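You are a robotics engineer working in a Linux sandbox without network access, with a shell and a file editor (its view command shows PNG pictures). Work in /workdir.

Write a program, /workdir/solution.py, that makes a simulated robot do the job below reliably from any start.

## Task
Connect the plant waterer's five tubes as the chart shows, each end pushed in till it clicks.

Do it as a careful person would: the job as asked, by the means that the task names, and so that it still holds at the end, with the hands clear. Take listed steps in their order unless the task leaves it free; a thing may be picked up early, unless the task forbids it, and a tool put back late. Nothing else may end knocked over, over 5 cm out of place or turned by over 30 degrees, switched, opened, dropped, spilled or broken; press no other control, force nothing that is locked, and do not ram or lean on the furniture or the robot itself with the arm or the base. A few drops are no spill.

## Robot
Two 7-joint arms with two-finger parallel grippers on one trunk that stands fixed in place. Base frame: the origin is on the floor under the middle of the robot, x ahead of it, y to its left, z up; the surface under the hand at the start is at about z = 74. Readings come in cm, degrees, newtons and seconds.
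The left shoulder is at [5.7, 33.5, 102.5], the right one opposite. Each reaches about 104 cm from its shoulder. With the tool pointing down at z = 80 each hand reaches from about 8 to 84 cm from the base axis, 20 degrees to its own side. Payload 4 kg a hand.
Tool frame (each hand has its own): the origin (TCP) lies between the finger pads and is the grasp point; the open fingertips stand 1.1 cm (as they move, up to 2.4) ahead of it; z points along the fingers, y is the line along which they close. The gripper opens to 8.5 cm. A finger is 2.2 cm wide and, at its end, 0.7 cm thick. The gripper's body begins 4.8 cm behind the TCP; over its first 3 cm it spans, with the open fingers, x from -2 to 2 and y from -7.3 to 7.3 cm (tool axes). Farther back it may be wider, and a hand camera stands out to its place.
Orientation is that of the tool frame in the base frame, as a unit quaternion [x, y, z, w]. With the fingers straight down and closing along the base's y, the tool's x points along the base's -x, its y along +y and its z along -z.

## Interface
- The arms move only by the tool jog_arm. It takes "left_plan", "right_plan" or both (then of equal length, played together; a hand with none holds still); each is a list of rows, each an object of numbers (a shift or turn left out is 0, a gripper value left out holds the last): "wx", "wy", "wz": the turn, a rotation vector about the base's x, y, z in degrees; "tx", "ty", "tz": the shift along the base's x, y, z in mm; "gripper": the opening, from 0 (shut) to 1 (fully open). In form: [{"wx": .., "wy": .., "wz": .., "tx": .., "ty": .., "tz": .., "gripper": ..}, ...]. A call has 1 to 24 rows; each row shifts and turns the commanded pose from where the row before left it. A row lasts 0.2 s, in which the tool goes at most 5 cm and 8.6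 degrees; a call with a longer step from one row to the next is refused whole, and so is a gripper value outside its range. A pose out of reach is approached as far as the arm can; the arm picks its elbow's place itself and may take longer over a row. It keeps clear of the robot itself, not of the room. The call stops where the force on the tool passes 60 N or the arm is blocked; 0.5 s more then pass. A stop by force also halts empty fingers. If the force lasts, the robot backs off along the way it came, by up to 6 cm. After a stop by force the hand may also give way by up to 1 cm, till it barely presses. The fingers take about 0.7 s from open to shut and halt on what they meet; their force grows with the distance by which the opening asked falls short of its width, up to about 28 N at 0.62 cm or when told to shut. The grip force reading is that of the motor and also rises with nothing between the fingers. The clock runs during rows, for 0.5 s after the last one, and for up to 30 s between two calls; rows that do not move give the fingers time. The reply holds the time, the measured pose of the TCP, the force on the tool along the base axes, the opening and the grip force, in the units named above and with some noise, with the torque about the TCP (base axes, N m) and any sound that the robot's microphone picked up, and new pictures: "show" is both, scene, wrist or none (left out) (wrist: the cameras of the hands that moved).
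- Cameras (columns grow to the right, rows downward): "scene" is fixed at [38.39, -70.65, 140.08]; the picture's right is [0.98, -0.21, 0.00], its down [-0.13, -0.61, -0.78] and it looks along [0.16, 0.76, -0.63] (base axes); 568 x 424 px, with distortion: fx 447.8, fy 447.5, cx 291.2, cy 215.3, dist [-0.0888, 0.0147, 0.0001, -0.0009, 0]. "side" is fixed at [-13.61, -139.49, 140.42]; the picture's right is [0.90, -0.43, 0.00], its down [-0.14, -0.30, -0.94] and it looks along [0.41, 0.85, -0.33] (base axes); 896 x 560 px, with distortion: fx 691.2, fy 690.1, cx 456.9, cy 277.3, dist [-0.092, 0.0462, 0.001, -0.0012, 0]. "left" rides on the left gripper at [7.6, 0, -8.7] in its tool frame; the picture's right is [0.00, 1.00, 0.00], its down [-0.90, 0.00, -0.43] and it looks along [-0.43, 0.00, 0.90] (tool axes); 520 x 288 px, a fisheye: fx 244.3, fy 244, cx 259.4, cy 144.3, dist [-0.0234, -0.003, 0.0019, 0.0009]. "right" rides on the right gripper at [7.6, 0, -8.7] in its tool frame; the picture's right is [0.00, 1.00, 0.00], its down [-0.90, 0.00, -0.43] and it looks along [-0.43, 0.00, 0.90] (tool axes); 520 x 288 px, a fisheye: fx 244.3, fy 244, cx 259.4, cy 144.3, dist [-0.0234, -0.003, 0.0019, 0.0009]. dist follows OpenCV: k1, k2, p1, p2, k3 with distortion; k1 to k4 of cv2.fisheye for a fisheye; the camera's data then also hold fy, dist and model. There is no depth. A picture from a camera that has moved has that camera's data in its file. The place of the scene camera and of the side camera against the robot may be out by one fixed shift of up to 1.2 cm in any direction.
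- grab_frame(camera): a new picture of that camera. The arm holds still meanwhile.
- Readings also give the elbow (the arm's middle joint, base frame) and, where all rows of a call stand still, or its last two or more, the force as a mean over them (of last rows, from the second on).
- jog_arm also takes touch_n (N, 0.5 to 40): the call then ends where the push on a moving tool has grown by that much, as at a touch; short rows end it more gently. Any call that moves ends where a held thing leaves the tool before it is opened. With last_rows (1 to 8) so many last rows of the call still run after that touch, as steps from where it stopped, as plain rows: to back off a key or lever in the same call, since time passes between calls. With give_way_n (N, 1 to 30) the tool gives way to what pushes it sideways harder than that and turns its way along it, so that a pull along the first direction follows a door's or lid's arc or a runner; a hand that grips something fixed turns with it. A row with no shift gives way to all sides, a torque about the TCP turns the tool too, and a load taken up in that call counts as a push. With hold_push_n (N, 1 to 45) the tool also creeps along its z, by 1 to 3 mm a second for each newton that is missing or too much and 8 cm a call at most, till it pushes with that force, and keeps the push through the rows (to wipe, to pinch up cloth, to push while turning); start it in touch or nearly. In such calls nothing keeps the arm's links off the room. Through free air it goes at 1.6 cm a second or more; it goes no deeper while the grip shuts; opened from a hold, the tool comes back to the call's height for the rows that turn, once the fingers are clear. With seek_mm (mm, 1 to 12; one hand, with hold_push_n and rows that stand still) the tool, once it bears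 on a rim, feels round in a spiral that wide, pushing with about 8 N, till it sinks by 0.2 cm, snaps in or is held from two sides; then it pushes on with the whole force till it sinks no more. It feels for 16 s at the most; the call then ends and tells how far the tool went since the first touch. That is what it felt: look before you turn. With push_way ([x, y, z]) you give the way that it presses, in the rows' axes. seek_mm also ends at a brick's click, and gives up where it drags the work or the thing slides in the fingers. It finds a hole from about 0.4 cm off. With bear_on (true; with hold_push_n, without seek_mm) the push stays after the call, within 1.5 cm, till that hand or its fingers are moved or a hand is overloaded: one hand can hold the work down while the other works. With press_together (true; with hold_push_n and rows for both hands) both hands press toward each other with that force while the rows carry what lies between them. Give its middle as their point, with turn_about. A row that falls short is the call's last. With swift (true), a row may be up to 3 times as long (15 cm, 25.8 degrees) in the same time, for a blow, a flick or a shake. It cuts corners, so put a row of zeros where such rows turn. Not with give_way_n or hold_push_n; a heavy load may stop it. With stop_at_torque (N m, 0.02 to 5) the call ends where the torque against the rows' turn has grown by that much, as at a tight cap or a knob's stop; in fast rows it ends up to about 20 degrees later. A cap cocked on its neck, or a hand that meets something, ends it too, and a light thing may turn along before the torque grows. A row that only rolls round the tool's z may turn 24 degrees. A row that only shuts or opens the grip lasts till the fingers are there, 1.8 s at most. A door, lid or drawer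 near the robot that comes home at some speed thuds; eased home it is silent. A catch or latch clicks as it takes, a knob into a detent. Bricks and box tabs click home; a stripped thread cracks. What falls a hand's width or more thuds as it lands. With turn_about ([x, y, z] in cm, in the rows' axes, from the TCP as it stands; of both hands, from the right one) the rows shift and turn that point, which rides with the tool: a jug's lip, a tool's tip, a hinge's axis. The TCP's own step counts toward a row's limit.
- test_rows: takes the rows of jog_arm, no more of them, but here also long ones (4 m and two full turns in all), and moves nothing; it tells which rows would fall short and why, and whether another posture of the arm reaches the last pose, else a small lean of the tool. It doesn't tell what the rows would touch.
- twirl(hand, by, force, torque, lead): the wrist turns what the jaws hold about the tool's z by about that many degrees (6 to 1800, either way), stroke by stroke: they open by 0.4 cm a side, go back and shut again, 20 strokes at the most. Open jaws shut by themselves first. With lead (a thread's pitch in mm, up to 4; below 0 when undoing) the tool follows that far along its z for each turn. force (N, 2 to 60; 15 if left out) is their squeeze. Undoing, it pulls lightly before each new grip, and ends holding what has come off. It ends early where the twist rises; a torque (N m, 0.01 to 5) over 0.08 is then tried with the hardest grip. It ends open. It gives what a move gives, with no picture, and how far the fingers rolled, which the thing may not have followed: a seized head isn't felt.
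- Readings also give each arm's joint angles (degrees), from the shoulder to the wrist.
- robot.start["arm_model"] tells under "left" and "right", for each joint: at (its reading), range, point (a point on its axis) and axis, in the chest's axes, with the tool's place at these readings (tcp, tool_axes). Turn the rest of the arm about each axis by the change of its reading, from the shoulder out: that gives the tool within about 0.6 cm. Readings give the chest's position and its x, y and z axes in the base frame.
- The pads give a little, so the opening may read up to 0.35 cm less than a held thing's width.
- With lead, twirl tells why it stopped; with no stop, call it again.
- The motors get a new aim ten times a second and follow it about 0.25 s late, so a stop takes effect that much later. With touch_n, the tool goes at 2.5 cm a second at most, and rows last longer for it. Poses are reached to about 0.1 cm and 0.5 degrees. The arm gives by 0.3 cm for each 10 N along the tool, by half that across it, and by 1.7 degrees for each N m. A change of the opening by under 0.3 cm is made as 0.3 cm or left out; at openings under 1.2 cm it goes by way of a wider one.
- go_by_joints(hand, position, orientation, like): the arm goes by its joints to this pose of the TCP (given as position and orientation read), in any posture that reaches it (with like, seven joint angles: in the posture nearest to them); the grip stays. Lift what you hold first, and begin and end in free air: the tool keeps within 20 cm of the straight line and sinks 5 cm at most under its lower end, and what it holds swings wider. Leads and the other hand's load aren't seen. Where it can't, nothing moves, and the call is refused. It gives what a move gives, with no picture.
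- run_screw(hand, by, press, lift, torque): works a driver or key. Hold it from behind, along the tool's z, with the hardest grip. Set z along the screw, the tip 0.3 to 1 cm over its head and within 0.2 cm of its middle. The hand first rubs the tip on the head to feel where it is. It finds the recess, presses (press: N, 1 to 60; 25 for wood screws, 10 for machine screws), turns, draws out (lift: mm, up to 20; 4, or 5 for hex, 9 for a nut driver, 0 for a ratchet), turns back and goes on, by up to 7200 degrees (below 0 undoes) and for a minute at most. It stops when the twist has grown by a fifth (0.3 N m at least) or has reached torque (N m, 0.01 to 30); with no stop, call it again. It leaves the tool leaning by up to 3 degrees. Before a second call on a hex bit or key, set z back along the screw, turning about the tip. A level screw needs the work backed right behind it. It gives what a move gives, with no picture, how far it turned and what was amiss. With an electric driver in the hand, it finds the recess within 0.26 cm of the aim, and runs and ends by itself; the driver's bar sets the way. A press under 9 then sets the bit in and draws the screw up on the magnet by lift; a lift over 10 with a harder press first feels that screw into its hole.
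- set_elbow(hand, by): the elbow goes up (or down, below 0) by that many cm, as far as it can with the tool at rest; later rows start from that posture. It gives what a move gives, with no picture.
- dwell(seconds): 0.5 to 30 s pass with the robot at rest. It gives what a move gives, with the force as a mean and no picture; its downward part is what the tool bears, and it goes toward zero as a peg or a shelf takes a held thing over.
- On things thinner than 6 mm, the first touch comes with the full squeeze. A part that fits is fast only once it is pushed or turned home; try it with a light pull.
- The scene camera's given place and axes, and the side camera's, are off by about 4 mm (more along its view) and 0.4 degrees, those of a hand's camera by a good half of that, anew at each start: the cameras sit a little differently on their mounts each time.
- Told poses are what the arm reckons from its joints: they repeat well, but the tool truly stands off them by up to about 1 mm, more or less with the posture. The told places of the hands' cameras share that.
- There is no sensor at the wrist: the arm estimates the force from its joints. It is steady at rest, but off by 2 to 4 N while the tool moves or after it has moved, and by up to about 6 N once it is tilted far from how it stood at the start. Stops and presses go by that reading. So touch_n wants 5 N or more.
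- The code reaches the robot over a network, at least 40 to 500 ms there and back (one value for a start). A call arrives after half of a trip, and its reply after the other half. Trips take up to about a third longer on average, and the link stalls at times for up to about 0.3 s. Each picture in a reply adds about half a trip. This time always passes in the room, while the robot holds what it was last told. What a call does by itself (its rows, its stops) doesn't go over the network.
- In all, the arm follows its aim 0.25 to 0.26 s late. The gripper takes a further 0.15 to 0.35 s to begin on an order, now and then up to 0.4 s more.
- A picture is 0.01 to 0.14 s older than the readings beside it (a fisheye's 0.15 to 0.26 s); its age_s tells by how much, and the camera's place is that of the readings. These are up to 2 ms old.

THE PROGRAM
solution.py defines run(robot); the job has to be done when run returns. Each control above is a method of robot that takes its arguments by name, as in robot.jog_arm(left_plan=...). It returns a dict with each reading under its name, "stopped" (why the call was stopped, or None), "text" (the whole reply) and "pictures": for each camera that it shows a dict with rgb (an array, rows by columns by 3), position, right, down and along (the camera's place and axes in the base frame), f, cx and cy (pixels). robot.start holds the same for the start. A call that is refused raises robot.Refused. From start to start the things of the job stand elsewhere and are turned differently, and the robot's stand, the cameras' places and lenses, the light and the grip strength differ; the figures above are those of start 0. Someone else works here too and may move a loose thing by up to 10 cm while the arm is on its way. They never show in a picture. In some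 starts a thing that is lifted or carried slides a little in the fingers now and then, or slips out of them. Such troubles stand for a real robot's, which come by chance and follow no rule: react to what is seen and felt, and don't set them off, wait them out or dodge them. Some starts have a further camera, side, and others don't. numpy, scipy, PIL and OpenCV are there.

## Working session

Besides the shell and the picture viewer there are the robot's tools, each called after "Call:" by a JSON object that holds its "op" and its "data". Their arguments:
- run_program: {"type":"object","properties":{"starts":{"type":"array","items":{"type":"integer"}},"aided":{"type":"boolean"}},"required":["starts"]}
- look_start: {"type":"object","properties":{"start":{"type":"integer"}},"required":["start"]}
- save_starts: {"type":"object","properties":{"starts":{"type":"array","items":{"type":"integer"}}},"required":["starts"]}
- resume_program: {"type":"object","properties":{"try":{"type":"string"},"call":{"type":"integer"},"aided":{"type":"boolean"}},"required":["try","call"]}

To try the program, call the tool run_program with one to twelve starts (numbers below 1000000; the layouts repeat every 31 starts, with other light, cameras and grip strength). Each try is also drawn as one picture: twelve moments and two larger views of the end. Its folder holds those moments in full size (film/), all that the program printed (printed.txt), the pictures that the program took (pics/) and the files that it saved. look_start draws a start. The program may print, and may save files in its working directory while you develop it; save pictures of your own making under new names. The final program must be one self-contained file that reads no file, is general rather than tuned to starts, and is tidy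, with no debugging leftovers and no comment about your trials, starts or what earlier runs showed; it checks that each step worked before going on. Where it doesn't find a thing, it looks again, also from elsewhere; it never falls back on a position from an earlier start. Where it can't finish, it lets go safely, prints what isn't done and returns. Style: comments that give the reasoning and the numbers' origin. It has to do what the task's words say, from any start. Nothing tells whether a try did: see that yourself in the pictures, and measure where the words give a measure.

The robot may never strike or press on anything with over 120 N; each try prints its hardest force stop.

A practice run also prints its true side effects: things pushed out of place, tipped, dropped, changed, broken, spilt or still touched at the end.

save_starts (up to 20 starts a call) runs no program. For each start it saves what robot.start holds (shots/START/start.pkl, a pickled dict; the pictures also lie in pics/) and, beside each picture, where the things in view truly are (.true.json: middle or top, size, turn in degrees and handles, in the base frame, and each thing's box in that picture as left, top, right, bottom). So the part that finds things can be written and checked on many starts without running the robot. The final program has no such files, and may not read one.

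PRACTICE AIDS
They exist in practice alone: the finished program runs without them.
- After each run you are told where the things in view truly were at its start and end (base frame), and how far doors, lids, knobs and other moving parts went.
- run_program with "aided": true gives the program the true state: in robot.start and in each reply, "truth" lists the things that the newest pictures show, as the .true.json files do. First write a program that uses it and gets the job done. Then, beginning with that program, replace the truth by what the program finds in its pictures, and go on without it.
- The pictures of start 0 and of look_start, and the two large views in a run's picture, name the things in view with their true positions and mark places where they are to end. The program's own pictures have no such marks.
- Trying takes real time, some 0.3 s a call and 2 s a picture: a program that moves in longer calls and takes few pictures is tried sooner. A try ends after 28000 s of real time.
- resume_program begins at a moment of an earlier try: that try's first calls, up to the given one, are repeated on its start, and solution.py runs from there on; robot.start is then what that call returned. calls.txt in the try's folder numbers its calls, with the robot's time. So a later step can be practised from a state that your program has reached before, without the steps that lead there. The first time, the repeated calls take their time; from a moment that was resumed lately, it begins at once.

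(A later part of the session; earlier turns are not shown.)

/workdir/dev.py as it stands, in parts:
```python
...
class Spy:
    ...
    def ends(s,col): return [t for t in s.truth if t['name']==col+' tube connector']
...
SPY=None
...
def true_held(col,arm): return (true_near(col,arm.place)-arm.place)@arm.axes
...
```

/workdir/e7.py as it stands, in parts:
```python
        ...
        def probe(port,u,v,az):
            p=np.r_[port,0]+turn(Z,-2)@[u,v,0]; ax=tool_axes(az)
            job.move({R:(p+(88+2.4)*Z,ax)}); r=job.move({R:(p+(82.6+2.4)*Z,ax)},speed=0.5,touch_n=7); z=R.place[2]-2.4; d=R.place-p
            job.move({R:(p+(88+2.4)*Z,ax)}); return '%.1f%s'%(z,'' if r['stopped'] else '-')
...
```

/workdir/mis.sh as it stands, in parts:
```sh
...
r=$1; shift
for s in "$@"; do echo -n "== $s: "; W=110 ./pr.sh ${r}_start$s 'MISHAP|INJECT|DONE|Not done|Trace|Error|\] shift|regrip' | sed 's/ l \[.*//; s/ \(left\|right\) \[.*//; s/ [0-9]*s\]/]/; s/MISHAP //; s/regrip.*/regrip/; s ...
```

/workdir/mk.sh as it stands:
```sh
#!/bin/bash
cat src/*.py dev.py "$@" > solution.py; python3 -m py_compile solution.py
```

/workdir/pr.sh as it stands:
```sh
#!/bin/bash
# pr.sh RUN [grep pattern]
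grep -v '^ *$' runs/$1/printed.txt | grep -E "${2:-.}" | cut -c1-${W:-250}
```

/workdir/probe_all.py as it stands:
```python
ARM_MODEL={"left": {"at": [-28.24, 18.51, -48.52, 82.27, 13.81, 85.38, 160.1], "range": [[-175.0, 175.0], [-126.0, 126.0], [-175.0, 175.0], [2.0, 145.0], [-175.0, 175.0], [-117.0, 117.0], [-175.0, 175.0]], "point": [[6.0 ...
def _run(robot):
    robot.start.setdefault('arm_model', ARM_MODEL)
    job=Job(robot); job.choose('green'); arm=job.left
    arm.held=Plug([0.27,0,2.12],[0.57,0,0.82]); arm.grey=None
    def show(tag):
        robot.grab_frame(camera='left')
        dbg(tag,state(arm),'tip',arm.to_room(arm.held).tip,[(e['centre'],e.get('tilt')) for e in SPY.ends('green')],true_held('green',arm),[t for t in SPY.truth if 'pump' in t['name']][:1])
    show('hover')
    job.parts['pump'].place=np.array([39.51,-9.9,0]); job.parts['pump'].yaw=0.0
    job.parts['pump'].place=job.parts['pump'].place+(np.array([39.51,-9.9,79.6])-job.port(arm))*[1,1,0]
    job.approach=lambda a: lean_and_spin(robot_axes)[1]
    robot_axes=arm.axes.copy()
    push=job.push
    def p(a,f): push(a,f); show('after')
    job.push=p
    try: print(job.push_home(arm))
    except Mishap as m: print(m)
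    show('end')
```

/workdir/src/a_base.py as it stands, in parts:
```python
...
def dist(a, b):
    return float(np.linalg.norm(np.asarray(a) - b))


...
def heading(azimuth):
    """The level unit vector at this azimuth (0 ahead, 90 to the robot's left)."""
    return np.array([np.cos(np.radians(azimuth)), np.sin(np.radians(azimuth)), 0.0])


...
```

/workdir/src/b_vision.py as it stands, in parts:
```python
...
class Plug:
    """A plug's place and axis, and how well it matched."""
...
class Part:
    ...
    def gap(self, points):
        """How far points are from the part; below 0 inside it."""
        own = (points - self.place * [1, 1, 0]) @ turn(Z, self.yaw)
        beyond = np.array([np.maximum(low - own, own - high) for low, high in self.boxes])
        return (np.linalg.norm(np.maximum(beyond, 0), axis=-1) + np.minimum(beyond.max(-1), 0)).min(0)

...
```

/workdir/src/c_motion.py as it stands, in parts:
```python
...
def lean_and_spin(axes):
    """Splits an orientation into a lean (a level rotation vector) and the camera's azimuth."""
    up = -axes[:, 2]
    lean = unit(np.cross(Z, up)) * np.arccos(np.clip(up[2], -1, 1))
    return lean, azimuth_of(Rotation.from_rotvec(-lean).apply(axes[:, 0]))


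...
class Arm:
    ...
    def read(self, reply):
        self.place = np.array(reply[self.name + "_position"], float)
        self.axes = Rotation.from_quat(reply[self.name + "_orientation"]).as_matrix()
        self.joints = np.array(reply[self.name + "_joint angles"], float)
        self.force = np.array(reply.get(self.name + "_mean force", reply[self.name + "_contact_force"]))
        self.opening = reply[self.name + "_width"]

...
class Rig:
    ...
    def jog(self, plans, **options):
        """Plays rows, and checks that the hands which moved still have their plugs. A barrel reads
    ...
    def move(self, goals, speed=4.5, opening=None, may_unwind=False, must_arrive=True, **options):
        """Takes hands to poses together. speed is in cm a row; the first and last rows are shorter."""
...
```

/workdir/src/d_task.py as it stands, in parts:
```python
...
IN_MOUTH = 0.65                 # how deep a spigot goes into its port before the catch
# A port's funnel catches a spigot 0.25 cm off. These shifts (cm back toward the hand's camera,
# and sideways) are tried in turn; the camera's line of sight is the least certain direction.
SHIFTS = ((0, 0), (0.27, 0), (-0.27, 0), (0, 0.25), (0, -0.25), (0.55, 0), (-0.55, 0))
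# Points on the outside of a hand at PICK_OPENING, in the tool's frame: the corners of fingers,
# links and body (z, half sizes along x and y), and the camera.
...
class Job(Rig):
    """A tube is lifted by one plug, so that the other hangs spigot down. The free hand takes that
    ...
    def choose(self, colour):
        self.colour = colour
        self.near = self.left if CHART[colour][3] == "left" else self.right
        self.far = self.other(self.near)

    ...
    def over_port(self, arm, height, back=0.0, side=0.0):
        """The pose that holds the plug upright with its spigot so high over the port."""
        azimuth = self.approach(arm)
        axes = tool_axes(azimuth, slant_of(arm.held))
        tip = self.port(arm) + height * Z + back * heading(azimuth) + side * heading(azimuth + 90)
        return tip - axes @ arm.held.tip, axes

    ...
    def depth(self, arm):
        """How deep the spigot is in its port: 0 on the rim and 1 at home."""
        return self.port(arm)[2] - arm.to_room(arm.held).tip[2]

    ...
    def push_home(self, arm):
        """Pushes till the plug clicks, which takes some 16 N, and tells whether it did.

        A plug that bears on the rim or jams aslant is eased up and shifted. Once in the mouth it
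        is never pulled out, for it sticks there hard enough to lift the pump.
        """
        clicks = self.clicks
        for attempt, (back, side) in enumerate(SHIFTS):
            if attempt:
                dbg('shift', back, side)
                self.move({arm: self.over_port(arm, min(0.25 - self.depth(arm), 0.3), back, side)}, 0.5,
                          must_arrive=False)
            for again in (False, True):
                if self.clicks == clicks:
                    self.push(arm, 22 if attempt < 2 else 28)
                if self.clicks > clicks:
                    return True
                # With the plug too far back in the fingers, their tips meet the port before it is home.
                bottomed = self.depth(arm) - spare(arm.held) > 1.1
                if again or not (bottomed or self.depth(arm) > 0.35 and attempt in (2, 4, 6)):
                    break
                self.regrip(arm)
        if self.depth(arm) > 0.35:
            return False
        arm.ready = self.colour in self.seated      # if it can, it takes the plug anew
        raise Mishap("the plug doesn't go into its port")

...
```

```bash
cd /workdir && python3 - <<'EOF'
s=open('probe_all.py').read()
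s=s.replace("    show('hover')\n","    print(robot.start['text'][-330:]); show('hover')\n")
open('probe_all.py','w').write(s)
EOF
./mk.sh probe_all.py; python3 - <<'EOF'
# how far into their 16 rows did pushes get in the logged runs?
import pickle,glob,re,collections
import numpy as np
C=collections.Counter(); T=[]
for f in sorted(glob.glob('/workdir/runs/02[6-8]_*/log.pkl'))[:26]:
    L=pickle.load(open(f,'rb'))
    for i,(n,k,r) in enumerate(L):
        if n=='jog_arm' and k.get('touch_n',0)>20:
            m=re.search(r'in row (\d+)',r.get('stopped') or '')
            C[(int(m.group(1)) if m else 99,k['touch_n'],'snap' in r['text'])]+=1
for k in sorted(C): print(k,C[k])
EOF
```

```text
(6, 28, False) 1
(7, 22, False) 3
(8, 22, False) 2
(9, 22, False) 4
(10, 22, False) 3
(11, 22, False) 2
(11, 22, True) 1
(11, 28, False) 1
(11, 28, True) 1
(12, 22, False) 2
(12, 28, False) 1
(13, 22, True) 4
(14, 22, True) 28
(15, 22, False) 1
(15, 22, True) 84
(15, 28, False) 1
(15, 28, True) 2
(16, 22, False) 1
(16, 22, True) 123
(16, 28, False) 1
(16, 28, True) 1
(99, 22, False) 5
(99, 22, True) 4
```

Call:
{"op": "resume_program", "data": {"try": "029_start166", "call": 222, "aided": true}}

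```text
start 166: the program ran to its end; ended at 540 s after 42 calls; force stops 0; side effects: wt green tube a is still touched; wt green tube b is still touched; picture: runs/033_start166/film.png
truly, at the start (base frame, cm): blue tube middle [29.5, 31.1, 74.4]; blue tube connector middle [38.6, 34.2, 74.7], turned -85.0 degrees; blue tube connector middle [39.0, 29.8, 74.7], turned -85.0 degrees; black tube middle [34.0, 21.4, 74.4]; black tube connector middle [43.5, 23.4, 74.7], turned -92.0 degrees; black tube connector middle [43.4, 19.0, 74.7], turned -92.0 degrees; green tube middle [24.9, 13.8, 74.4]; green tube connector middle [34.1, 16.7, 74.7], turned -86.0 degrees; green tube connector middle [34.4, 12.3, 74.7], turned -86.0 degrees; red tube middle [32.8, -15.5, 74.4]; red tube connector middle [42.5, -15.2, 74.7], turned -101.0 degrees; red tube connector middle [41.6, -19.5, 74.7], turned -101.0 degrees; yellow tube middle [26.2, -24.8, 74.4]; yellow tube connector middle [35.7, -22.7, 74.7], turned -91.0 degrees; yellow tube connector middle [35.6, -27.1, 74.7], turned -91.0 degrees; dip tube middle [45.2, 40.5, 79.9], turned 90.0 degrees
truly, at the end (base frame, cm): blue tube middle [29.5, 31.1, 74.4]; blue tube connector middle [38.6, 34.2, 74.7], turned -85.0 degrees; blue tube connector middle [39.0, 29.8, 74.7], turned -85.0 degrees; black tube middle [34.0, 21.4, 74.4]; black tube connector middle [43.5, 23.4, 74.7], turned -92.0 degrees; black tube connector middle [43.4, 19.0, 74.7], turned -92.0 degrees; green tube middle [45.4, -9.8, 91.4]; green tube connector middle [39.9, -9.8, 80.7], turned -34.0 degrees; green tube connector middle [53.0, -10.4, 84.4], turned -8.0 degrees; red tube middle [46.4, 0.2, 90.7]; red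 tube connector middle [53.3, -2.0, 82.9], turned -179.0 degrees; red tube connector middle [40.0, 1.6, 80.7], turned -148.0 degrees; yellow tube middle [46.0, 2.1, 90.4]; yellow tube connector middle [53.7, 6.2, 82.9], turned 180.0 degrees; yellow tube connector middle [40.0, -2.1, 80.7], turned -146.0 degrees; herb trough middle [54.7, -6.2, 79.6], turned -93.0 degrees
                                                                                                                                                                                                                                                                                                                                                                                                                                                                                                                                                                                                                                                                                                                                                                                                                                                                                                                                                                                                                                                                                                                                                                                                                                                                                                                                                                                                                                                                                                                                                                                                                                                                                                                                                                                                                                                                                                                                                                                                                                                                                                          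                                                                                                                                                                                                                                                                                                                                                                                                                                                             
real 233 sim 538.9 calls 42
```

```bash
cd /workdir && W=250 ./pr.sh 033_start166 | grep -v "^\. \|pushed" | sed 's/q\[[^]]*\]//; s/the force on the tool changed.*got//; s/, (\[53[^)]*)//; s/{.name.: .drip pump., .centre.://; s/.size.: .*yaw.//; s/.foot.*//' | head -70
```

```text
   [0 0] NEW drip pump [38.6 -2.2 76.8]
ow a turn about the tool's z of: [120.0, -220.0]
chest position: [0.01, 0.01, 102.47]
chest axes: [[1.0, 0.0, -0.0001], [0.0, 1.0, 0.0], [0.0001, 0.0, 1.0]]
heard: snap
stopped in row 16 (left hand): 
[1 0s] hover l [38.5  -9.83 82.65] F[ 2.9 -3.3 -0.2] w1.36  tip [39.59 -9.84 78.68] [([39.6, -9.8, 80.7], 1)] [0.26 0.03 2.22] [ [38.6, -2.2, 76.8], 'size': [20.0,
   [2 482.2] jog_arm stopped: stopped in row 8 (left hand):  | []
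[3 482s] after l [38.5  -9.83 82.66] F[3.  0.1 1.9] w1.36  tip [39.58 -9.83 78.69] [([39.6, -9.8, 80.7], 1)] [0.27 0.03 2.23] [ [38.6, -2.2, 76.8], 'size': [20.0, 
[3 482s] shift 0.27 0
   [4 483.6] NEW herb trough [54.8 -6.2 79.6]
   [5 486.3] jog_arm stopped: stopped in row 10 (left hand):  | []
[6 486s] after l [38.16 -9.84 82.68] F[3.2 0.5 1.8] w1.36  tip [39.11 -9.82 78.67] [([39.2, -9.8, 80.7], 2)] [0.25 0.02 2.22] []
[6 486s] shift -0.27 0
   [8 491.1] jog_arm stopped: stopped in row 12 (left hand):  | []
[9 491s] after l [38.64 -9.8  82.61] F[-2.5 -2.3 -0.9] w1.36  tip [39.64 -9.82 78.62] [([39.7, -9.8, 80.7], 1)] [0.23 0.   2.17] [ [38.6, -2.2, 76.8], 'size': [20.
[12 496s] regrip [0.25 0.   2.1 ] [ 0.46 -0.04  2.31] [([39.7, -9.8, 80.7], 2)]
   [13 498.5] jog_arm stopped: stopped in row 10 (left hand):  | []
[14 498s] after l [38.69 -9.79 82.83] F[ 2.1  0.  -0.4] w1.36  tip [39.7  -9.81 78.87] [([39.7, -9.8, 80.7], 1)] [ 0.4  -0.    2.32] []
[14 498s] shift 0 0.25
   [16 502.9] jog_arm stopped: stopped in row 11 (left hand):  | []
[17 503s] after l [38.64 -9.84 82.78] F[0.7 3.1 3.2] w1.36  tip [39.62 -9.82 78.81] [([39.6, -9.8, 80.7], 1)] [0.39 0.02 2.26] []
[17 503s] shift 0 -0.25
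   [19 507.3] jog_arm stopped: stopped in row 12 (left hand):  | []
[20 507s] after l [38.36 -9.86 82.78] F[ 0.3  0.7 -0.2] w1.36  tip [39.36 -9.85 78.82] [([39.3, -9.8, 80.7], 1)] [0.42 0.06 2.24] []
[23 512s] regrip [0.25 0.   2.1 ] [0.42 0.04 2.39] [([39.4, -9.8, 80.7], 1)]
   [24 514.9] jog_arm stopped: stopped in row 12 (left hand):  | []
[25 515s] after l [38.31 -9.77 82.43] F[0.2 0.3 0.7] w1.36  tip [39.29 -9.78 78.46] [([39.4, -9.8, 81.0], 1)] [-0.08 -0.02  1.8 ] [ [38.5, -2.1, 76.9], 'size': [20
[25 515s] shift 0.55 0
   [27 519.9] jog_arm stopped: stopped in row 14 (left hand):  | []
[28 520s] after l [37.93 -9.92 82.22] F[-0.3  0.   1.5] w1.36  tip [38.93 -9.92 78.25] [([39.0, -9.9, 80.7], 0)] [-0.01  0.02  1.86] [ [38.3, -2.3, 76.8], 'size': 
[31 524s] regrip [0.25 0.   2.1 ] [0.34 0.02 2.51] [([39.0, -9.9, 80.7], 1)]
   [32 527.1] jog_arm stopped: stopped in row 11 (left hand):  | []
[33 527s] after l [37.88 -9.93 82.66] F[-1.8 -3.3  1. ] w1.36  tip [38.88 -9.92 78.69] [([38.9, -9.9, 80.7], 1)] [0.29 0.02 2.19] [ [38.2, -2.3, 76.8], 'size': [20
[33 527s] shift -0.55 0
   [35 531.9] jog_arm stopped: stopped in row 12 (left hand):  | []
[36 532s] after l [38.95 -9.77 82.57] F[-3.5  0.4  2.1] w1.36  tip [39.93 -9.76 78.6 ] [([40.0, -9.8, 80.7], 2)] [ 0.2  -0.04  2.14] [ [38.8, -2.2, 76.8], 'size': 
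[39 536s] regrip [0.25 0.   2.1 ] [0.52 0.04 2.38] [([40.0, -9.7, 80.7], 2)]
   [40 538.9] jog_arm stopped: stopped in row 10 (left hand):  | []
[41 539s] after l [38.98 -9.77 82.87] F[1.4 0.5 0.2] w1.36  tip [39.98 -9.77 78.91] [([39.9, -9.8, 80.7], 1)] [ 0.49 -0.03  2.31] []
False
[42 539s] end l [38.98 -9.77 82.87] F[1.4 0.5 0.2] w1.36  tip [39.98 -9.77 78.91] [([39.9, -9.8, 80.7], 1)] [ 0.49 -0.03  2.31] []
real 233 sim 538.9 calls 42
```

```bash
cd /workdir && head -2 probe_all.py > probe_head.py && cat > probe.py <<'EOF'

def _run(robot):
    robot.start.setdefault('arm_model', ARM_MODEL)
    job=Job(robot); job.choose('green')
    job.left.held=Plug([0.27,0,2.12],[0.57,0,0.82]); job.right.held=Plug([0.25,0,2.1],[0.57,0,0.82])
    spin={a:lean_and_spin(a.axes)[1] for a in job.arms}
    job.approach=lambda a: spin[a]
    true={job.left:np.array([39.62,-9.83,79.6]),job.right:np.array([53.0,-10.25,81.8])}
    est={a:true[a]+e[0]*heading(spin[a])+e[1]*heading(spin[a]+90) for a,e in zip(job.arms,ERR)}
    job.port=lambda a: est[a]
    def show(tag,arm):
        robot.grab_frame(camera=arm.name)
        e=min(SPY.ends('green'),key=lambda e:dist(e['centre'],arm.place))
        print('@',arm.name[0],tag,'depth',round(job.depth(arm),2) if arm.held else None,'true',np.array(e['centre'])-true[arm],'tilt',e.get('tilt'),'held',true_held('green',arm),'w',arm.opening)
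    push=job.push
    def p(a,f): push(a,f); show(f'{f}N clicks {job.clicks}',a)
    job.push=p
    job.move({a:job.over_port(a,0.4) for a in job.arms},1)
    for arm in job.arms:
        try: print('@',job.push_home(arm))
        except Mishap as m: print('@',m)
        show('end',arm)
        if job.clicks: job.seated.setdefault('green',true[arm])
EOF
cat > pb.sh <<'EOF'
#!/bin/bash
( cat probe_head.py; echo "ERR=$1"; cat probe.py ) > probe_all.py; ./mk.sh probe_all.py
EOF
chmod +x pb.sh; ./pb.sh "[(0.45,0.5),(-0.8,0.1)]"
```

```text
(no output)
```

Call:
{"op": "resume_program", "data": {"try": "029_start166", "call": 221, "aided": true}}

```text
start 166: the program ran to its end; ended at 527 s after 37 calls; force stops 0; side effects: none; picture: runs/034_start166/film.png
truly, at the start (base frame, cm): blue tube middle [29.5, 31.1, 74.4]; blue tube connector middle [38.6, 34.2, 74.7], turned -85.0 degrees; blue tube connector middle [39.0, 29.8, 74.7], turned -85.0 degrees; black tube middle [34.0, 21.4, 74.4]; black tube connector middle [43.5, 23.4, 74.7], turned -92.0 degrees; black tube connector middle [43.4, 19.0, 74.7], turned -92.0 degrees; green tube middle [24.9, 13.8, 74.4]; green tube connector middle [34.1, 16.7, 74.7], turned -86.0 degrees; green tube connector middle [34.4, 12.3, 74.7], turned -86.0 degrees; red tube middle [32.8, -15.5, 74.4]; red tube connector middle [42.5, -15.2, 74.7], turned -101.0 degrees; red tube connector middle [41.6, -19.5, 74.7], turned -101.0 degrees; yellow tube middle [26.2, -24.8, 74.4]; yellow tube connector middle [35.7, -22.7, 74.7], turned -91.0 degrees; yellow tube connector middle [35.6, -27.1, 74.7], turned -91.0 degrees; dip tube middle [45.2, 40.5, 79.9], turned 90.0 degrees
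truly, at the end (base frame, cm): blue tube middle [29.5, 31.1, 74.4]; blue tube connector middle [38.6, 34.2, 74.7], turned -85.0 degrees; blue tube connector middle [39.0, 29.8, 74.7], turned -85.0 degrees; black tube middle [34.0, 21.4, 74.4]; black tube connector middle [43.5, 23.4, 74.7], turned -92.0 degrees; black tube connector middle [43.4, 19.0, 74.7], turned -92.0 degrees; green tube middle [49.6, 2.3, 78.3]; green tube connector middle [48.9, -7.0, 74.7], turned -7.0 degrees; green tube connector middle [52.7, -7.0, 81.3], turned 21.0 degrees; red tube middle [46.4, 0.1, 90.7]; red tube connector middle [53.3, -2.0, 82.9], turned -179.0 degrees; red tube connector middle [40.0, 1.6, 80.7], turned -148.0 degrees; yellow tube middle [46.0, 2.0, 90.4]; yellow tube connector middle [53.7, 6.2, 82.9], turned 180.0 degrees; yellow tube connector middle [39.9, -2.2, 80.7], turned -146.0 degrees; herb trough middle [54.7, -6.2, 79.6], turned -93.0 degrees
                                                                                                                                                                                                                                                                                                                                                                                                                                                                                                                                                                                                                                                                                                                                                                                                                                                                                                                                                                                                                                                                                                                                                                                                                                                                                                                                                                                                                                                                                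                                                                                                                                                                                                                                                                                                                                                                                                                                                                                                                                                                                                                                                                                                                                                                                                                                                                                                                                                                                                                                                                                       
real 211 sim 526.8 calls 37
```

```bash
cd /workdir && r=$(ls runs | tail -1); W=150 ./pr.sh $r '^@|shift|regrip|Error' | sed 's/regrip.*/regrip/'
```

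```text
@ l 22N clicks 0 depth -0.02 true [-0.42 -0.47  2.1 ] tilt 3 held [ 0.19 -0.02  2.2 ] w 1.36
[3 480s] shift 0.27 0
@ l 22N clicks 0 depth -0.01 true [-0.62 -0.47  2.1 ] tilt 4 held [ 0.15 -0.03  2.21] w 1.36
[6 483s] shift -0.27 0
@ l 28N clicks 0 depth 0.15 true [-0.02 -0.47  2.1 ] tilt 13 held [0.09 0.04 2.06] w 1.36
[9 488s] shift 0 0.25
@ l 28N clicks 0 depth 1.01 true [-0.82 -0.77  1.2 ] tilt 13 held [ 0.15 -0.01  2.06] w 1.36
[12 493s] shift 0 -0.25
@ l 28N clicks 0 depth 1.02 true [-0.62 -0.67  1.3 ] tilt 12 held [ 0.07 -0.01  1.99] w 1.36
@ the left hand has no hold of the plug
@ l end depth None true [ 8.38  1.53 -2.3 ] tilt 13 held [-4.9   2.28 10.35] w 0.0
@ r 22N clicks 0 depth 0.1 true [0.3  0.65 2.1 ] tilt 2 held [0.26 0.01 1.97] w 1.41
[21 505s] shift 0.27 0
@ r 22N clicks 0 depth 0.11 true [0.3  0.25 2.1 ] tilt 3 held [0.25 0.   1.97] w 1.41
[24 509s] shift -0.27 0
@ r 28N clicks 0 depth 0.23 true [0.5  0.95 2.1 ] tilt 6 held [ 0.15 -0.03  1.89] w 1.41
[27 513s] shift 0 0.25
@ r 28N clicks 0 depth 0.44 true [0.6  0.55 2.1 ] tilt 15 held [ 0.04 -0.07  1.71] w 1.41
[30 518s] shift 0 -0.25
@ r 28N clicks 0 depth 0.67 true [0.2  0.55 1.8 ] tilt 15 held [ 0.07 -0.03  1.78] w 1.41
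@ the right hand has no hold of the plug
@ r end depth None true [-0.3   3.25 -0.5 ] tilt 91 held [-0.5   1.47  4.96] w 0.0
```

```bash
cd /workdir && python3 - <<'EOF'
p='src/d_task.py'
s=open(p).read()
s=s.replace("""        for attempt, (back, side) in enumerate(SHIFTS):
            if attempt:
""","""        for attempt, (back, side) in enumerate(SHIFTS):
            # On the rim the harder push would tip the plug in the fingers, which passes for depth.
            force = 28 if attempt > 1 and self.depth(arm) > 0.35 else 22
            if attempt:
""")
s=s.replace("self.push(arm, 22 if attempt < 2 else 28)","self.push(arm, force)")
open(p,'w').write(s)
EOF
./pb.sh "[(0.45,0.5),(-0.75,0.1)]"
```

```text
(no output)
```

Call:
{"op": "resume_program", "data": {"try": "029_start166", "call": 221, "aided": true}}

```text
start 166: the program ran to its end; ended at 535 s after 43 calls; force stops 0; side effects: none; picture: runs/035_start166/film.png
truly, at the start (base frame, cm): blue tube middle [29.5, 31.1, 74.4]; blue tube connector middle [38.6, 34.2, 74.7], turned -85.0 degrees; blue tube connector middle [39.0, 29.8, 74.7], turned -85.0 degrees; black tube middle [34.0, 21.4, 74.4]; black tube connector middle [43.5, 23.4, 74.7], turned -92.0 degrees; black tube connector middle [43.4, 19.0, 74.7], turned -92.0 degrees; green tube middle [24.9, 13.8, 74.4]; green tube connector middle [34.1, 16.7, 74.7], turned -86.0 degrees; green tube connector middle [34.4, 12.3, 74.7], turned -86.0 degrees; red tube middle [32.8, -15.5, 74.4]; red tube connector middle [42.5, -15.2, 74.7], turned -101.0 degrees; red tube connector middle [41.6, -19.5, 74.7], turned -101.0 degrees; yellow tube middle [26.2, -24.8, 74.4]; yellow tube connector middle [35.7, -22.7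, 74.7], turned -91.0 degrees; yellow tube connector middle [35.6, -27.1, 74.7], turned -91.0 degrees; dip tube middle [45.2, 40.5, 79.9], turned 90.0 degrees
truly, at the end (base frame, cm): blue tube middle [29.5, 31.1, 74.4]; blue tube connector middle [38.6, 34.2, 74.7], turned -85.0 degrees; blue tube connector middle [39.0, 29.8, 74.7], turned -85.0 degrees; black tube middle [34.0, 21.4, 74.4]; black tube connector middle [43.5, 23.4, 74.7], turned -92.0 degrees; black tube connector middle [43.4, 19.0, 74.7], turned -92.0 degrees; green tube middle [49.7, 2.6, 78.2]; green tube connector middle [49.2, -6.6, 74.7], turned -3.0 degrees; green tube connector middle [52.3, -6.8, 81.3], turned 23.0 degrees; red tube middle [46.3, 0.1, 90.7]; red tube connector middle [53.3, -2.0, 82.9], turned -179.0 degrees; red tube connector middle [39.9, 1.6, 80.7], turned -148.0 degrees; yellow tube middle [46.0, 1.9, 90.4]; yellow tube connector middle [53.7, 6.2, 82.9], turned 180.0 degrees; yellow tube connector middle [39.8, -2.2, 80.7], turned -146.0 degrees; herb trough middle [54.8, -6.2, 79.6], turned -93.0 degrees
                                                                                                                                                                                                                                                                                                                                                                                                                                                                                                                                                                                                                                                                                                                                                                                                                                                                                                                                                                                                                                                                                                                                                                                                                                                                                                                 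                                                                                                                                                                                                                                                                                                                                                                                                                                                                                                                                                                                                                                                                                                                                                                                                                                                                                                                                                                                                                                                                                                                                                                                                                                                      
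real 226 sim 534.2 calls 43
```

```bash
cd /workdir && r=$(ls runs | tail -1); W=150 ./pr.sh $r '^@|shift|regrip|Error' | sed 's/regrip.*/regrip/'
```

```text
@ l 22N clicks 0 depth -0.02 true [-0.42 -0.47  2.1 ] tilt 3 held [ 0.19 -0.02  2.2 ] w 1.36
[3 480s] shift 0.27 0
@ l 22N clicks 0 depth -0.01 true [-0.62 -0.47  2.1 ] tilt 4 held [ 0.16 -0.02  2.21] w 1.36
[6 483s] shift -0.27 0
@ l 22N clicks 0 depth -0.02 true [-0.02 -0.47  2.1 ] tilt 5 held [0.17 0.01 2.21] w 1.36
[9 488s] shift 0 0.25
@ l 22N clicks 0 depth -0.01 true [-0.42 -0.57  2.1 ] tilt 5 held [0.26 0.04 2.15] w 1.36
[12 492s] shift 0 -0.25
@ l 22N clicks 0 depth -0.01 true [-0.42 -0.27  2.1 ] tilt 6 held [ 0.23 -0.01  2.16] w 1.36
[15 496s] shift 0.55 0
@ l 22N clicks 0 depth 0.89 true [-1.22 -0.27  1.2 ] tilt 6 held [0.26 0.02 2.14] w 1.36
[18 501s] shift -0.55 0
@ l 28N clicks 0 depth 1.41 true [-0.82 -0.67  1.3 ] tilt 13 held [ 0.21 -0.02  1.42] w 1.36
@ the left hand has no hold of the plug
@ l end depth None true [ 8.28  1.43 -2.4 ] tilt 13 held [-4.71  2.13 10.15] w 0.0
@ r 22N clicks 0 depth 0.1 true [0.4  0.55 2.1 ] tilt 2 held [ 0.24 -0.05  1.99] w 1.41
[27 514s] shift 0.27 0
@ r 22N clicks 0 depth 0.14 true [0.1  0.15 2.  ] tilt 4 held [ 0.28 -0.09  2.03] w 1.41
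[30 518s] shift -0.27 0
@ r 22N clicks 0 depth 0.17 true [0.7  0.85 2.  ] tilt 10 held [ 0.27 -0.09  2.01] w 1.36
[33 522s] shift 0 0.25
@ r 22N clicks 0 depth 0.2 true [0.5  0.45 2.  ] tilt 12 held [ 0.25 -0.    1.98] w 1.36
[36 526s] shift 0 -0.25
@ r 22N clicks 0 depth 0.4 true [0.2  0.55 1.8 ] tilt 16 held [ 0.28 -0.04  1.95] w 1.36
@ the right hand has no hold of the plug
@ r end depth None true [-0.7   3.45 -0.5 ] tilt 92 held [-0.36  1.94  4.94] w 0.0
```

```bash
cd /workdir && python3 - <<'EOF'
import glob,re
for f in sorted(glob.glob('runs/029_*/calls.txt')):
    L=[l.split() for l in open(f) if l[0].isdigit()]
    s=''.join({'jog_arm':'j','grab_frame':'g'}.get(l[3],'o') for l in L); t=[float(l[1]) for l in L]
    out=[]
    for m in re.finditer(r'ggjggjgg(j+)',s):
        a=m.start(1); out.append(' '.join(f'{t[i]-t[i-1]:.1f}' for i in range(a+3,min(m.end(1),a+9))))
    print(f[5:17],' | '.join(out))
EOF
grep -h "\] shift" runs/02[0-6]_*/printed.txt | wc -l; grep -l "\] shift" runs/02[0-6]_*/printed.txt | tr '\n' ' '; grep -h "\] pushed" runs/02[0-6]_*/printed.txt | wc -l
```

```text
029_start155 3.7 1.0 4.1 1.1 1.6 2.0 | 3.5 1.2 4.0 1.2 1.8 1.9 | 3.9 1.1 3.6 1.2 1.8 2.1 | 3.8 1.1 3.5 1.2 1.7 2.2 | 3.9 1.2 3.8 1.2 1.8 2.1
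029_start157 3.7 1.5 4.1 1.4 2.0 2.4 | 3.7 1.3 4.0 1.4 2.0 2.3 | 4.1 1.4 3.8 1.4 2.1 2.3 | 4.1 1.4 3.6 1.4 2.0 2.3 | 3.9 1.4 3.8 1.4 2.0 2.2
029_start161 3.5 1.2 3.7 1.2 1.8 2.0 | 3.4 1.2 3.6 1.3 1.9 2.0 | 3.9 1.2 3.3 1.2 1.8 2.0 | 3.9 1.2 3.4 1.2 1.6 2.0 | 3.8 1.2 3.4 1.2 1.8 2.0
029_start166 3.7 1.3 3.7 1.3 2.0 2.2 | 3.5 1.6 3.7 1.1 1.7 2.1 | 3.0 1.2 2.7 1.3 3.2 1.3 | 3.7 1.5 3.7 1.6 1.7 2.2 | 3.9 1.5 3.4 1.3 1.8 2.1 | 3.9 1.4 3.4 1.3 1.9 2.1
029_start167 3.9 1.2 4.0 1.2 1.8 2.1 | 4.0 1.2 3.6 1.2 1.6 2.0 | 3.9 1.2 3.9 1.3 1.8 2.0 | 3.9 1.2 3.6 1.2 1.8 2.0 | 3.8 1.6 3.9 1.6 1.8 2.0
029_start168 3.7 1.1 3.5 1.3 1.9 2.1 | 3.5 1.3 3.5 1.3 1.9 2.0 | 3.6 1.2 3.2 1.4 1.9 2.1 | 3.5 1.3 3.3 1.3 1.9 2.3 | 3.7 1.3 3.5 1.3 1.7 2.1
029_start170 3.8 1.4 4.5 1.5 2.0 2.3 | 4.0 1.6 4.1 1.4 1.8 2.4 | 4.1 1.3 4.1 1.5 2.1 2.2 | 4.2 1.4 4.0 1.5 1.8 2.3 | 4.2 1.4 3.7 1.5 1.8 2.3
029_start171 3.4 1.2 3.6 1.2 1.6 2.0 | 3.4 1.2 3.6 1.2 1.6 2.1 | 3.8 1.2 3.3 1.2 1.8 2.2 | 3.6 1.2 3.2 1.2 2.0 2.8 | 3.5 1.2 3.3 1.2 1.8 2.0
029_start172 3.9 1.3 3.5 1.1 1.9 2.1 | 3.7 1.3 3.5 1.3 1.7 2.1 | 3.7 1.3 3.5 1.1 1.9 2.3 | 3.5 1.3 3.6 1.3 1.9 2.2 | 2.8 1.2 2.6 1.3 4.0 1.1
029_start173 3.7 1.2 3.6 1.2 1.7 2.0 | 3.8 1.0 3.7 1.1 1.6 1.9 | 3.7 1.2 3.7 1.1 1.6 1.9 | 3.6 1.1 3.6 1.2 1.7 1.9 | 3.9 1.2 3.7 1.0 1.7 2.1
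029_start175 3.5 1.2 3.8 1.7 1.5 2.0 | 3.8 1.6 4.0 1.2 1.8 2.0 | 3.6 1.2 3.6 1.0 1.6 2.0 | 2.7 1.0 2.5 1.2 3.8 1.2 | 3.8 2.0 3.6 1.2 1.8 2.0
029_start176 3.5 1.3 3.9 1.3 1.9 2.0 | 3.3 1.2 3.7 1.2 1.7 2.2 | 4.2 1.2 3.4 1.3 1.6 2.2 | 3.8 1.2 3.3 1.2 1.9 2.2 | 3.5 1.2 3.6 1.3 2.0 2.0
32
runs/025_start100/printed.txt runs/025_start112/printed.txt runs/026_start129/printed.txt 345
```

```bash
cd /workdir && cat > t71.py <<'EOF'
import pickle,glob,re,sys
import numpy as np
from scipy.spatial.transform import Rotation as R
np.set_printoptions(precision=2,suppress=True,linewidth=200)
rows=[];shown=False
for f in sorted(glob.glob('runs/0[23]*/log.pkl')):
    pr=open(f.replace('log.pkl','printed.txt')).read()
    if 'hover' not in pr: continue
    L=pickle.load(open(f,'rb'))
    if 'truth' not in L[0][2] or len(L)<200: continue
    col=None
    for m in re.finditer(r'\[(\d+) \d+s\] hover',pr):
        i=int(m.group(1))
        if i+3>=len(L): continue
        nx=re.search(r'DONE (\w+)',pr[m.end():])
        if not nx or 'snap' not in L[i+1][2]['text'] or 'snap' not in L[i+3][2]['text']: continue
        col=nx.group(1)
        for role,j in (('near',i+1),('far',i+3)):
            name='left' if 'left_plan' in L[j][1] else 'right'
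            a,b=L[j-1][2],L[j][2]
            P=np.array(a[name+'_position']); ax=R.from_quat(a[name+'_orientation']).as_matrix()
            back=-ax[:,2]*[1,1,0]; back/=np.linalg.norm(back); side=np.cross([0,0,1],back)
            def end(r):
                E=[t for t in r['truth'] if t['name']==col+' tube connector' and np.linalg.norm(np.array(t['centre'])-P)<4]
                return E[0] if E else None
            ea,eb=end(a),end(b)
            if not ea or not eb: continue
            if not shown: print(ea); shown=True
            d=np.array(ea['centre'])-eb['centre']
            rows.append((role,name,col,d@back,d@side,ea['tilt'],(np.array(a[name+'_position'])-b[name+'_position'])@back))
import collections
G=collections.defaultdict(list)
for r in rows: G[r[0],r[1]].append(r[3:]); G[r[0],r[2]].append(r[3:])
for k in sorted(G): v=np.array(G[k],float); print(k,len(v),'mean',v.mean(0),'sd',v.std(0),'max tilt',v[:,2].max())
EOF
python3 t71.py
```

```text
{'name': 'red tube connector', 'centre': [49.0, 11.9, 82.1], 'size': [1.4, 1.4, 4.2], 'yaw': -125.0, 'tilt': 2, 'foot_top_z': [80.0, 84.2]}
('far', 'black') 29 mean [ 0.01  0.01  1.38 -0.01] sd [0.09 0.06 1.27 0.06] max tilt 5.0
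('far', 'blue') 25 mean [0.04 0.04 0.52 0.01] sd [0.06 0.09 0.64 0.05] max tilt 2.0
('far', 'green') 32 mean [-0.01  0.03  0.72 -0.02] sd [0.07 0.08 0.94 0.06] max tilt 5.0
('far', 'left') 88 mean [ 0.01  0.01  0.97 -0.02] sd [0.07 0.06 1.03 0.05] max tilt 5.0
('far', 'red') 33 mean [ 0.01  0.02  0.79 -0.03] sd [0.07 0.06 0.69 0.06] max tilt 3.0
('far', 'right') 57 mean [ 0.01  0.03  0.63 -0.01] sd [0.07 0.08 0.83 0.05] max tilt 5.0
('far', 'yellow') 26 mean [ 0.02  0.01  0.73 -0.02] sd [0.06 0.06 0.94 0.04] max tilt 4.0
('near', 'black') 29 mean [ 0.02 -0.01  0.79 -0.03] sd [0.11 0.07 0.85 0.07] max tilt 3.0
('near', 'blue') 25 mean [ 0.02  0.04  1.04 -0.02] sd [0.07 0.06 1.28 0.07] max tilt 5.0
('near', 'green') 32 mean [ 0.01  0.05  0.78 -0.04] sd [0.09 0.06 1.08 0.07] max tilt 5.0
('near', 'left') 57 mean [ 0.02  0.05  0.89 -0.03] sd [0.08 0.06 1.18 0.07] max tilt 5.0
('near', 'red') 33 mean [ 0.03 -0.01  0.94 -0.01] sd [0.08 0.07 0.85 0.06] max tilt 3.0
('near', 'right') 88 mean [ 0.02 -0.    0.88 -0.02] sd [0.08 0.07 0.84 0.06] max tilt 4.0
('near', 'yellow') 26 mean [ 0.    0.02  0.88 -0.03] sd [0.05 0.07 0.8  0.05] max tilt 4.0
```

```bash
cd /workdir && sed -i 's/^SHIFTS = .*/SHIFTS = ((0, 0), (-0.27, 0), (0.27, 0), (0, 0.25), (0, -0.25), (-0.55, 0), (0.55, 0))/' src/d_task.py && ./pb.sh "[(-0.42,0.05),(0.05,0.4)]"
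```

```text
(no output)
```

Call:
{"op": "resume_program", "data": {"try": "029_start166", "call": 221, "aided": true}}

```text
start 166: the program ran to its end; ended at 523 s after 36 calls; force stops 0; side effects: wt green tube a is still touched; wt green tube b is still touched; picture: runs/036_start166/film.png
truly, at the start (base frame, cm): blue tube middle [29.5, 31.1, 74.4]; blue tube connector middle [38.6, 34.2, 74.7], turned -85.0 degrees; blue tube connector middle [39.0, 29.8, 74.7], turned -85.0 degrees; black tube middle [34.0, 21.4, 74.4]; black tube connector middle [43.5, 23.4, 74.7], turned -92.0 degrees; black tube connector middle [43.4, 19.0, 74.7], turned -92.0 degrees; green tube middle [24.9, 13.8, 74.4]; green tube connector middle [34.1, 16.7, 74.7], turned -86.0 degrees; green tube connector middle [34.4, 12.3, 74.7], turned -86.0 degrees; red tube middle [32.8, -15.5, 74.4]; red tube connector middle [42.5, -15.2, 74.7], turned -101.0 degrees; red tube connector middle [41.6, -19.5, 74.7], turned -101.0 degrees; yellow tube middle [26.2, -24.8, 74.4]; yellow tube connector middle [35.7, -22.7, 74.7], turned -91.0 degrees; yellow tube connector middle [35.6, -27.1, 74.7], turned -91.0 degrees; dip tube middle [45.2, 40.5, 79.9], turned 90.0 degrees
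truly, at the end (base frame, cm): blue tube middle [29.5, 31.1, 74.4]; blue tube connector middle [38.6, 34.2, 74.7], turned -85.0 degrees; blue tube connector middle [39.0, 29.8, 74.7], turned -85.0 degrees; black tube middle [34.0, 21.4, 74.4]; black tube connector middle [43.5, 23.4, 74.7], turned -92.0 degrees; black tube connector middle [43.4, 19.0, 74.7], turned -92.0 degrees; green tube middle [45.7, -9.9, 91.2]; green tube connector middle [39.7, -9.8, 80.8], turned -34.0 degrees; green tube connector middle [53.0, -11.1, 83.9], turned -9.0 degrees; red tube middle [46.3, 0.1, 90.7]; red tube connector middle [53.3, -2.0, 82.9], turned -179.0 degrees; red tube connector middle [39.9, 1.6, 80.7], turned -149.0 degrees; yellow tube middle [46.0, 1.9, 90.4]; yellow tube connector middle [53.7, 6.2, 82.9], turned 180.0 degrees; yellow tube connector middle [39.8, -2.2, 80.7], turned -147.0 degrees; drip pump middle [38.6, -2.2, 76.8], turned -91.0 degrees
                                                                                                                                                                                                                                                                                                                                                                                                                                                                                                                                                                                                                                                                                                                                                                                                                                                                                                                                                                                                                                                                                                                                                                                                                                                                                                                                                                                                                                                                               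                                                                                                                                                                                                                                                                                                                                                                                                                                                                                                                                                                                                                                                                                                                                                                                                                                                                                                                                                                                                                                                                                        
real 181 sim 522.1 calls 36
```

```bash
cd /workdir && r=$(ls runs | tail -1); W=150 ./pr.sh $r '^@|shift|regrip|Error' | sed 's/regrip.*/regrip/'
```

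```text
@ l 22N clicks 0 depth -0.01 true [0.28 0.03 2.1 ] tilt 6 held [0.23 0.01 2.16] w 1.36
[3 479s] shift -0.27 0
@ l 22N clicks 0 depth 0.02 true [ 0.88 -0.07  2.1 ] tilt 9 held [ 0.18 -0.    2.15] w 1.36
[6 484s] shift 0.27 0
@ l 22N clicks 0 depth 0.5 true [0.18 0.03 1.6 ] tilt 7 held [0.26 0.01 2.13] w 1.36
[12 492s] regrip
@ l 22N clicks 1 depth 1.04 true [0.08 0.03 1.2 ] tilt 4 held [0.08 0.01 2.05] w 1.36
@ True
@ l end depth 1.04 true [0.08 0.03 1.2 ] tilt 4 held [0.08 0.01 2.05] w 1.36
@ r 22N clicks 1 depth 0.1 true [ 0.3  -0.25  2.1 ] tilt 1 held [ 0.24 -0.1   1.99] w 1.41
[17 498s] shift -0.27 0
@ r 22N clicks 1 depth 0.11 true [ 0.5  -0.15  2.1 ] tilt 2 held [0.22 0.01 1.98] w 1.41
[20 502s] shift 0.27 0
@ r 22N clicks 1 depth 0.1 true [ 0.1  -0.45  2.1 ] tilt 2 held [ 0.22 -0.01  2.  ] w 1.41
[23 506s] shift 0 0.25
@ r 22N clicks 1 depth 0.11 true [ 0.5  -0.35  2.1 ] tilt 2 held [0.21 0.01 1.99] w 1.41
[26 510s] shift 0 -0.25
@ r 22N clicks 1 depth 0.16 true [ 0.1  -0.15  2.1 ] tilt 3 held [ 0.2  -0.02  1.95] w 1.41
[29 514s] shift -0.55 0
@ r 22N clicks 1 depth 0.13 true [0.5  0.25 2.1 ] tilt 3 held [0.22 0.03 1.97] w 1.41
[32 518s] shift 0.55 0
@ r 22N clicks 1 depth 0.16 true [ 0.   -0.85  2.1 ] tilt 3 held [0.21 0.03 1.94] w 1.41
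@ the plug doesn't go into its port
@ r end depth 0.16 true [ 0.   -0.85  2.1 ] tilt 3 held [0.21 0.03 1.94] w 1.41
```

```bash
cd /workdir && cp probe.py probe1.py && python3 - <<'EOF'
s=open('probe.py').read()
a=s.index("    for arm in job.arms:\n        try")
s=s[:a]+'''    for arm in job.arms:
        c=job.clicks
        job.push(arm,22)
        for k in range(2):
            if job.clicks>c: break
            r=job.jog({arm:[{"tz":0.0}]*2},hold_push_n=22,seek_mm=SEEK,push_way=[0,0,-1])
            print('@',r['stopped'],[l for l in r['text'].split('\\n') if not l.startswith(('left','right','chest'))],arm.force)
            show(f'seek clicks {job.clicks}',arm)
        print('@',[(t['name'],t['centre']) for t in SPY.truth if 'pump' in t['name'] or 'trough' in t['name']])
SEEK=6
'''
open('probe.py','w').write(s)
EOF
./pb.sh "[(0.3,0.3),(0.05,0.4)]"
```

```text
(no output)
```

Call:
{"op": "resume_program", "data": {"try": "029_start166", "call": 221, "aided": true}}

```text
start 166: the program ran to its end; ended at 520 s after 11 calls; force stops 0; side effects: wt green tube a is still touched; wt green tube b is still touched; picture: runs/037_start166/film.png
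truly, at the start (base frame, cm): blue tube middle [29.5, 31.1, 74.4]; blue tube connector middle [38.6, 34.2, 74.7], turned -85.0 degrees; blue tube connector middle [39.0, 29.8, 74.7], turned -85.0 degrees; black tube middle [34.0, 21.4, 74.4]; black tube connector middle [43.5, 23.4, 74.7], turned -92.0 degrees; black tube connector middle [43.4, 19.0, 74.7], turned -92.0 degrees; green tube middle [24.9, 13.8, 74.4]; green tube connector middle [34.1, 16.7, 74.7], turned -86.0 degrees; green tube connector middle [34.4, 12.3, 74.7], turned -86.0 degrees; red tube middle [32.8, -15.5, 74.4]; red tube connector middle [42.5, -15.2, 74.7], turned -101.0 degrees; red tube connector middle [41.6, -19.5, 74.7], turned -101.0 degrees; yellow tube middle [26.2, -24.8, 74.4]; yellow tube connector middle [35.7, -22.7, 74.7], turned -91.0 degrees; yellow tube connector middle [35.6, -27.1, 74.7], turned -91.0 degrees; dip tube middle [45.2, 40.5, 79.9], turned 90.0 degrees
truly, at the end (base frame, cm): blue tube middle [29.5, 31.1, 74.4]; blue tube connector middle [38.6, 34.2, 74.7], turned -85.0 degrees; blue tube connector middle [39.0, 29.8, 74.7], turned -85.0 degrees; black tube middle [34.0, 21.4, 74.4]; black tube connector middle [43.5, 23.4, 74.7], turned -92.0 degrees; black tube connector middle [43.4, 19.0, 74.7], turned -92.0 degrees; green tube middle [47.1, -9.7, 91.1]; green tube connector middle [40.2, -9.9, 81.4], turned -36.0 degrees; green tube connector middle [53.0, -10.1, 83.0], turned -8.0 degrees; red tube middle [46.3, 0.0, 90.7]; red tube connector middle [53.3, -2.0, 82.9], turned -179.0 degrees; red tube connector middle [39.9, 1.6, 80.7], turned -149.0 degrees; yellow tube middle [45.9, 1.9, 90.4]; yellow tube connector middle [53.7, 6.2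, 82.9], turned 180.0 degrees; yellow tube connector middle [39.7, -2.2, 80.7], turned -148.0 degrees; herb trough middle [54.8, -6.2, 79.6], turned -93.0 degrees
                                                                                                                                                                                                                                                                                                                                                                                                                                                                                                                                                                                                                                                                                                                                                                                                                                                                                                                                                                                                                                                                                                                                                                                                                                                                                                                                                                                                                                                                                                                                                                                                                                                                                                                                                                                                                                                                                                                                                                                                                                                                                                                                                                                                                                                                                                                             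                                                                                                                                                                                                                                          
real 338 sim 519.2 calls 11
```

```bash
cd /workdir && r=$(ls runs | tail -1); W=420 ./pr.sh $r '^@|shift|regrip|Error|Refus' | sed 's/regrip.*/regrip/'
```

```text
@ l 22N clicks 0 depth -0.02 true [-0.32 -0.27  2.1 ] tilt 4 held [ 0.2  -0.03  2.19] w 1.36
@ stopped in row 2 (left hand): it sank and bears again, or is held from two sides; the commanded pose is now the measured one ['time_s: 492.2', 'the left tool went since the first touch: [0.77, 0.0, -0.34]', 'stopped in row 2 (left hand): it sank and bears again, or is held from two sides; the commanded pose is now the measured one'] [-0.57  1.07  9.79]
@ l seek clicks 0 depth 0.32 true [ 0.48 -0.17  1.8 ] tilt 14 held [ 0.25 -0.01  2.09] w 1.36
@ None ['time_s: 509.8', 'the left tool went since the first touch: [0.1, 0.05, -0.12]'] [0.51 1.58 9.19]
@ l seek clicks 0 depth 0.45 true [ 0.48 -0.07  1.7 ] tilt 24 held [0.29 0.   2.04] w 1.36
@ [('herb trough', [54.8, -6.2, 79.6])]
@ r 22N clicks 0 depth 0.1 true [ 0.3  -0.25  2.1 ] tilt 2 held [ 0.18 -0.02  2.02] w 1.41
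@ stopped in row 2 (right hand): it sank and bears again, or is held from two sides; the commanded pose is now the measured one ['time_s: 519.2', 'the right tool went since the first touch: [-0.28, 0.4, -0.95]', 'heard: snap', 'stopped in row 2 (right hand): it sank and bears again, or is held from two sides; the commanded pose is now the measured one'] [-2.63 -1.5   7.58]
@ r seek clicks 1 depth 1.03 true [0.   0.15 1.2 ] tilt 3 held [ 0.2  -0.03  1.98] w 1.41
@ [('herb trough', [54.8, -6.2, 79.6])]
```

```bash
cd /workdir && cp probe1.py probe.py && python3 - <<'EOF'
p='src/d_task.py'
s=open(p).read()
a=s.index("# A port's funnel catches a spigot 0.25 cm off.")
b=s.index("# Points on the outside of a hand")
s=s[:a]+'''# A port's funnel catches a spigot 0.15 cm off, so spots 0.24 cm apart in a honeycomb leave no gap.
# These shifts (back toward the hand's camera, and sideways) are tried in turn, first those along
# the camera's line of sight, which is the least certain direction.
SHIFTS = ((0, 0), (-0.24, 0), (0.24, 0), (-0.12, 0.21), (-0.12, -0.21), (0.12, 0.21), (0.12, -0.21),
          (-0.48, 0), (0.48, 0), (0, 0.42), (0, -0.42))
'''+s[b:]
s=s.replace("self.depth(arm) > 0.35 and attempt in (2, 4, 6))","self.depth(arm) > 0.35 and attempt in (2, 4, 6, 10))")
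open(p,'w').write(s)
EOF
./pb.sh "[(0.25,0.22),(0.05,0.33)]"; sed -n '/def push_home/,/def plug_in/p' src/d_task.py
```

```text
    def push_home(self, arm):
        """Pushes till the plug clicks, which takes some 16 N, and tells whether it did.

        A plug that bears on the rim or jams aslant is eased up and shifted. Once in the mouth it
        is never pulled out, for it sticks there hard enough to lift the pump.
        """
        clicks = self.clicks
        for attempt, (back, side) in enumerate(SHIFTS):
            # On the rim the harder push would tip the plug in the fingers, which passes for depth.
            force = 28 if attempt > 1 and self.depth(arm) > 0.35 else 22
            if attempt:
                dbg('shift', back, side)
                self.move({arm: self.over_port(arm, min(0.25 - self.depth(arm), 0.3), back, side)}, 0.5,
                          must_arrive=False)
            for again in (False, True):
                if self.clicks == clicks:
                    self.push(arm, force)
                if self.clicks > clicks:
                    return True
                # With the plug too far back in the fingers, their tips meet the port before it is home.
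                bottomed = self.depth(arm) - spare(arm.held) > 1.1
                if again or not (bottomed or self.depth(arm) > 0.35 and attempt in (2, 4, 6, 10)):
                    break
                self.regrip(arm)
        if self.depth(arm) > 0.35:
            return False
        arm.ready = self.colour in self.seated      # if it can, it takes the plug anew
        raise Mishap("the plug doesn't go into its port")

    def plug_in(self):
```

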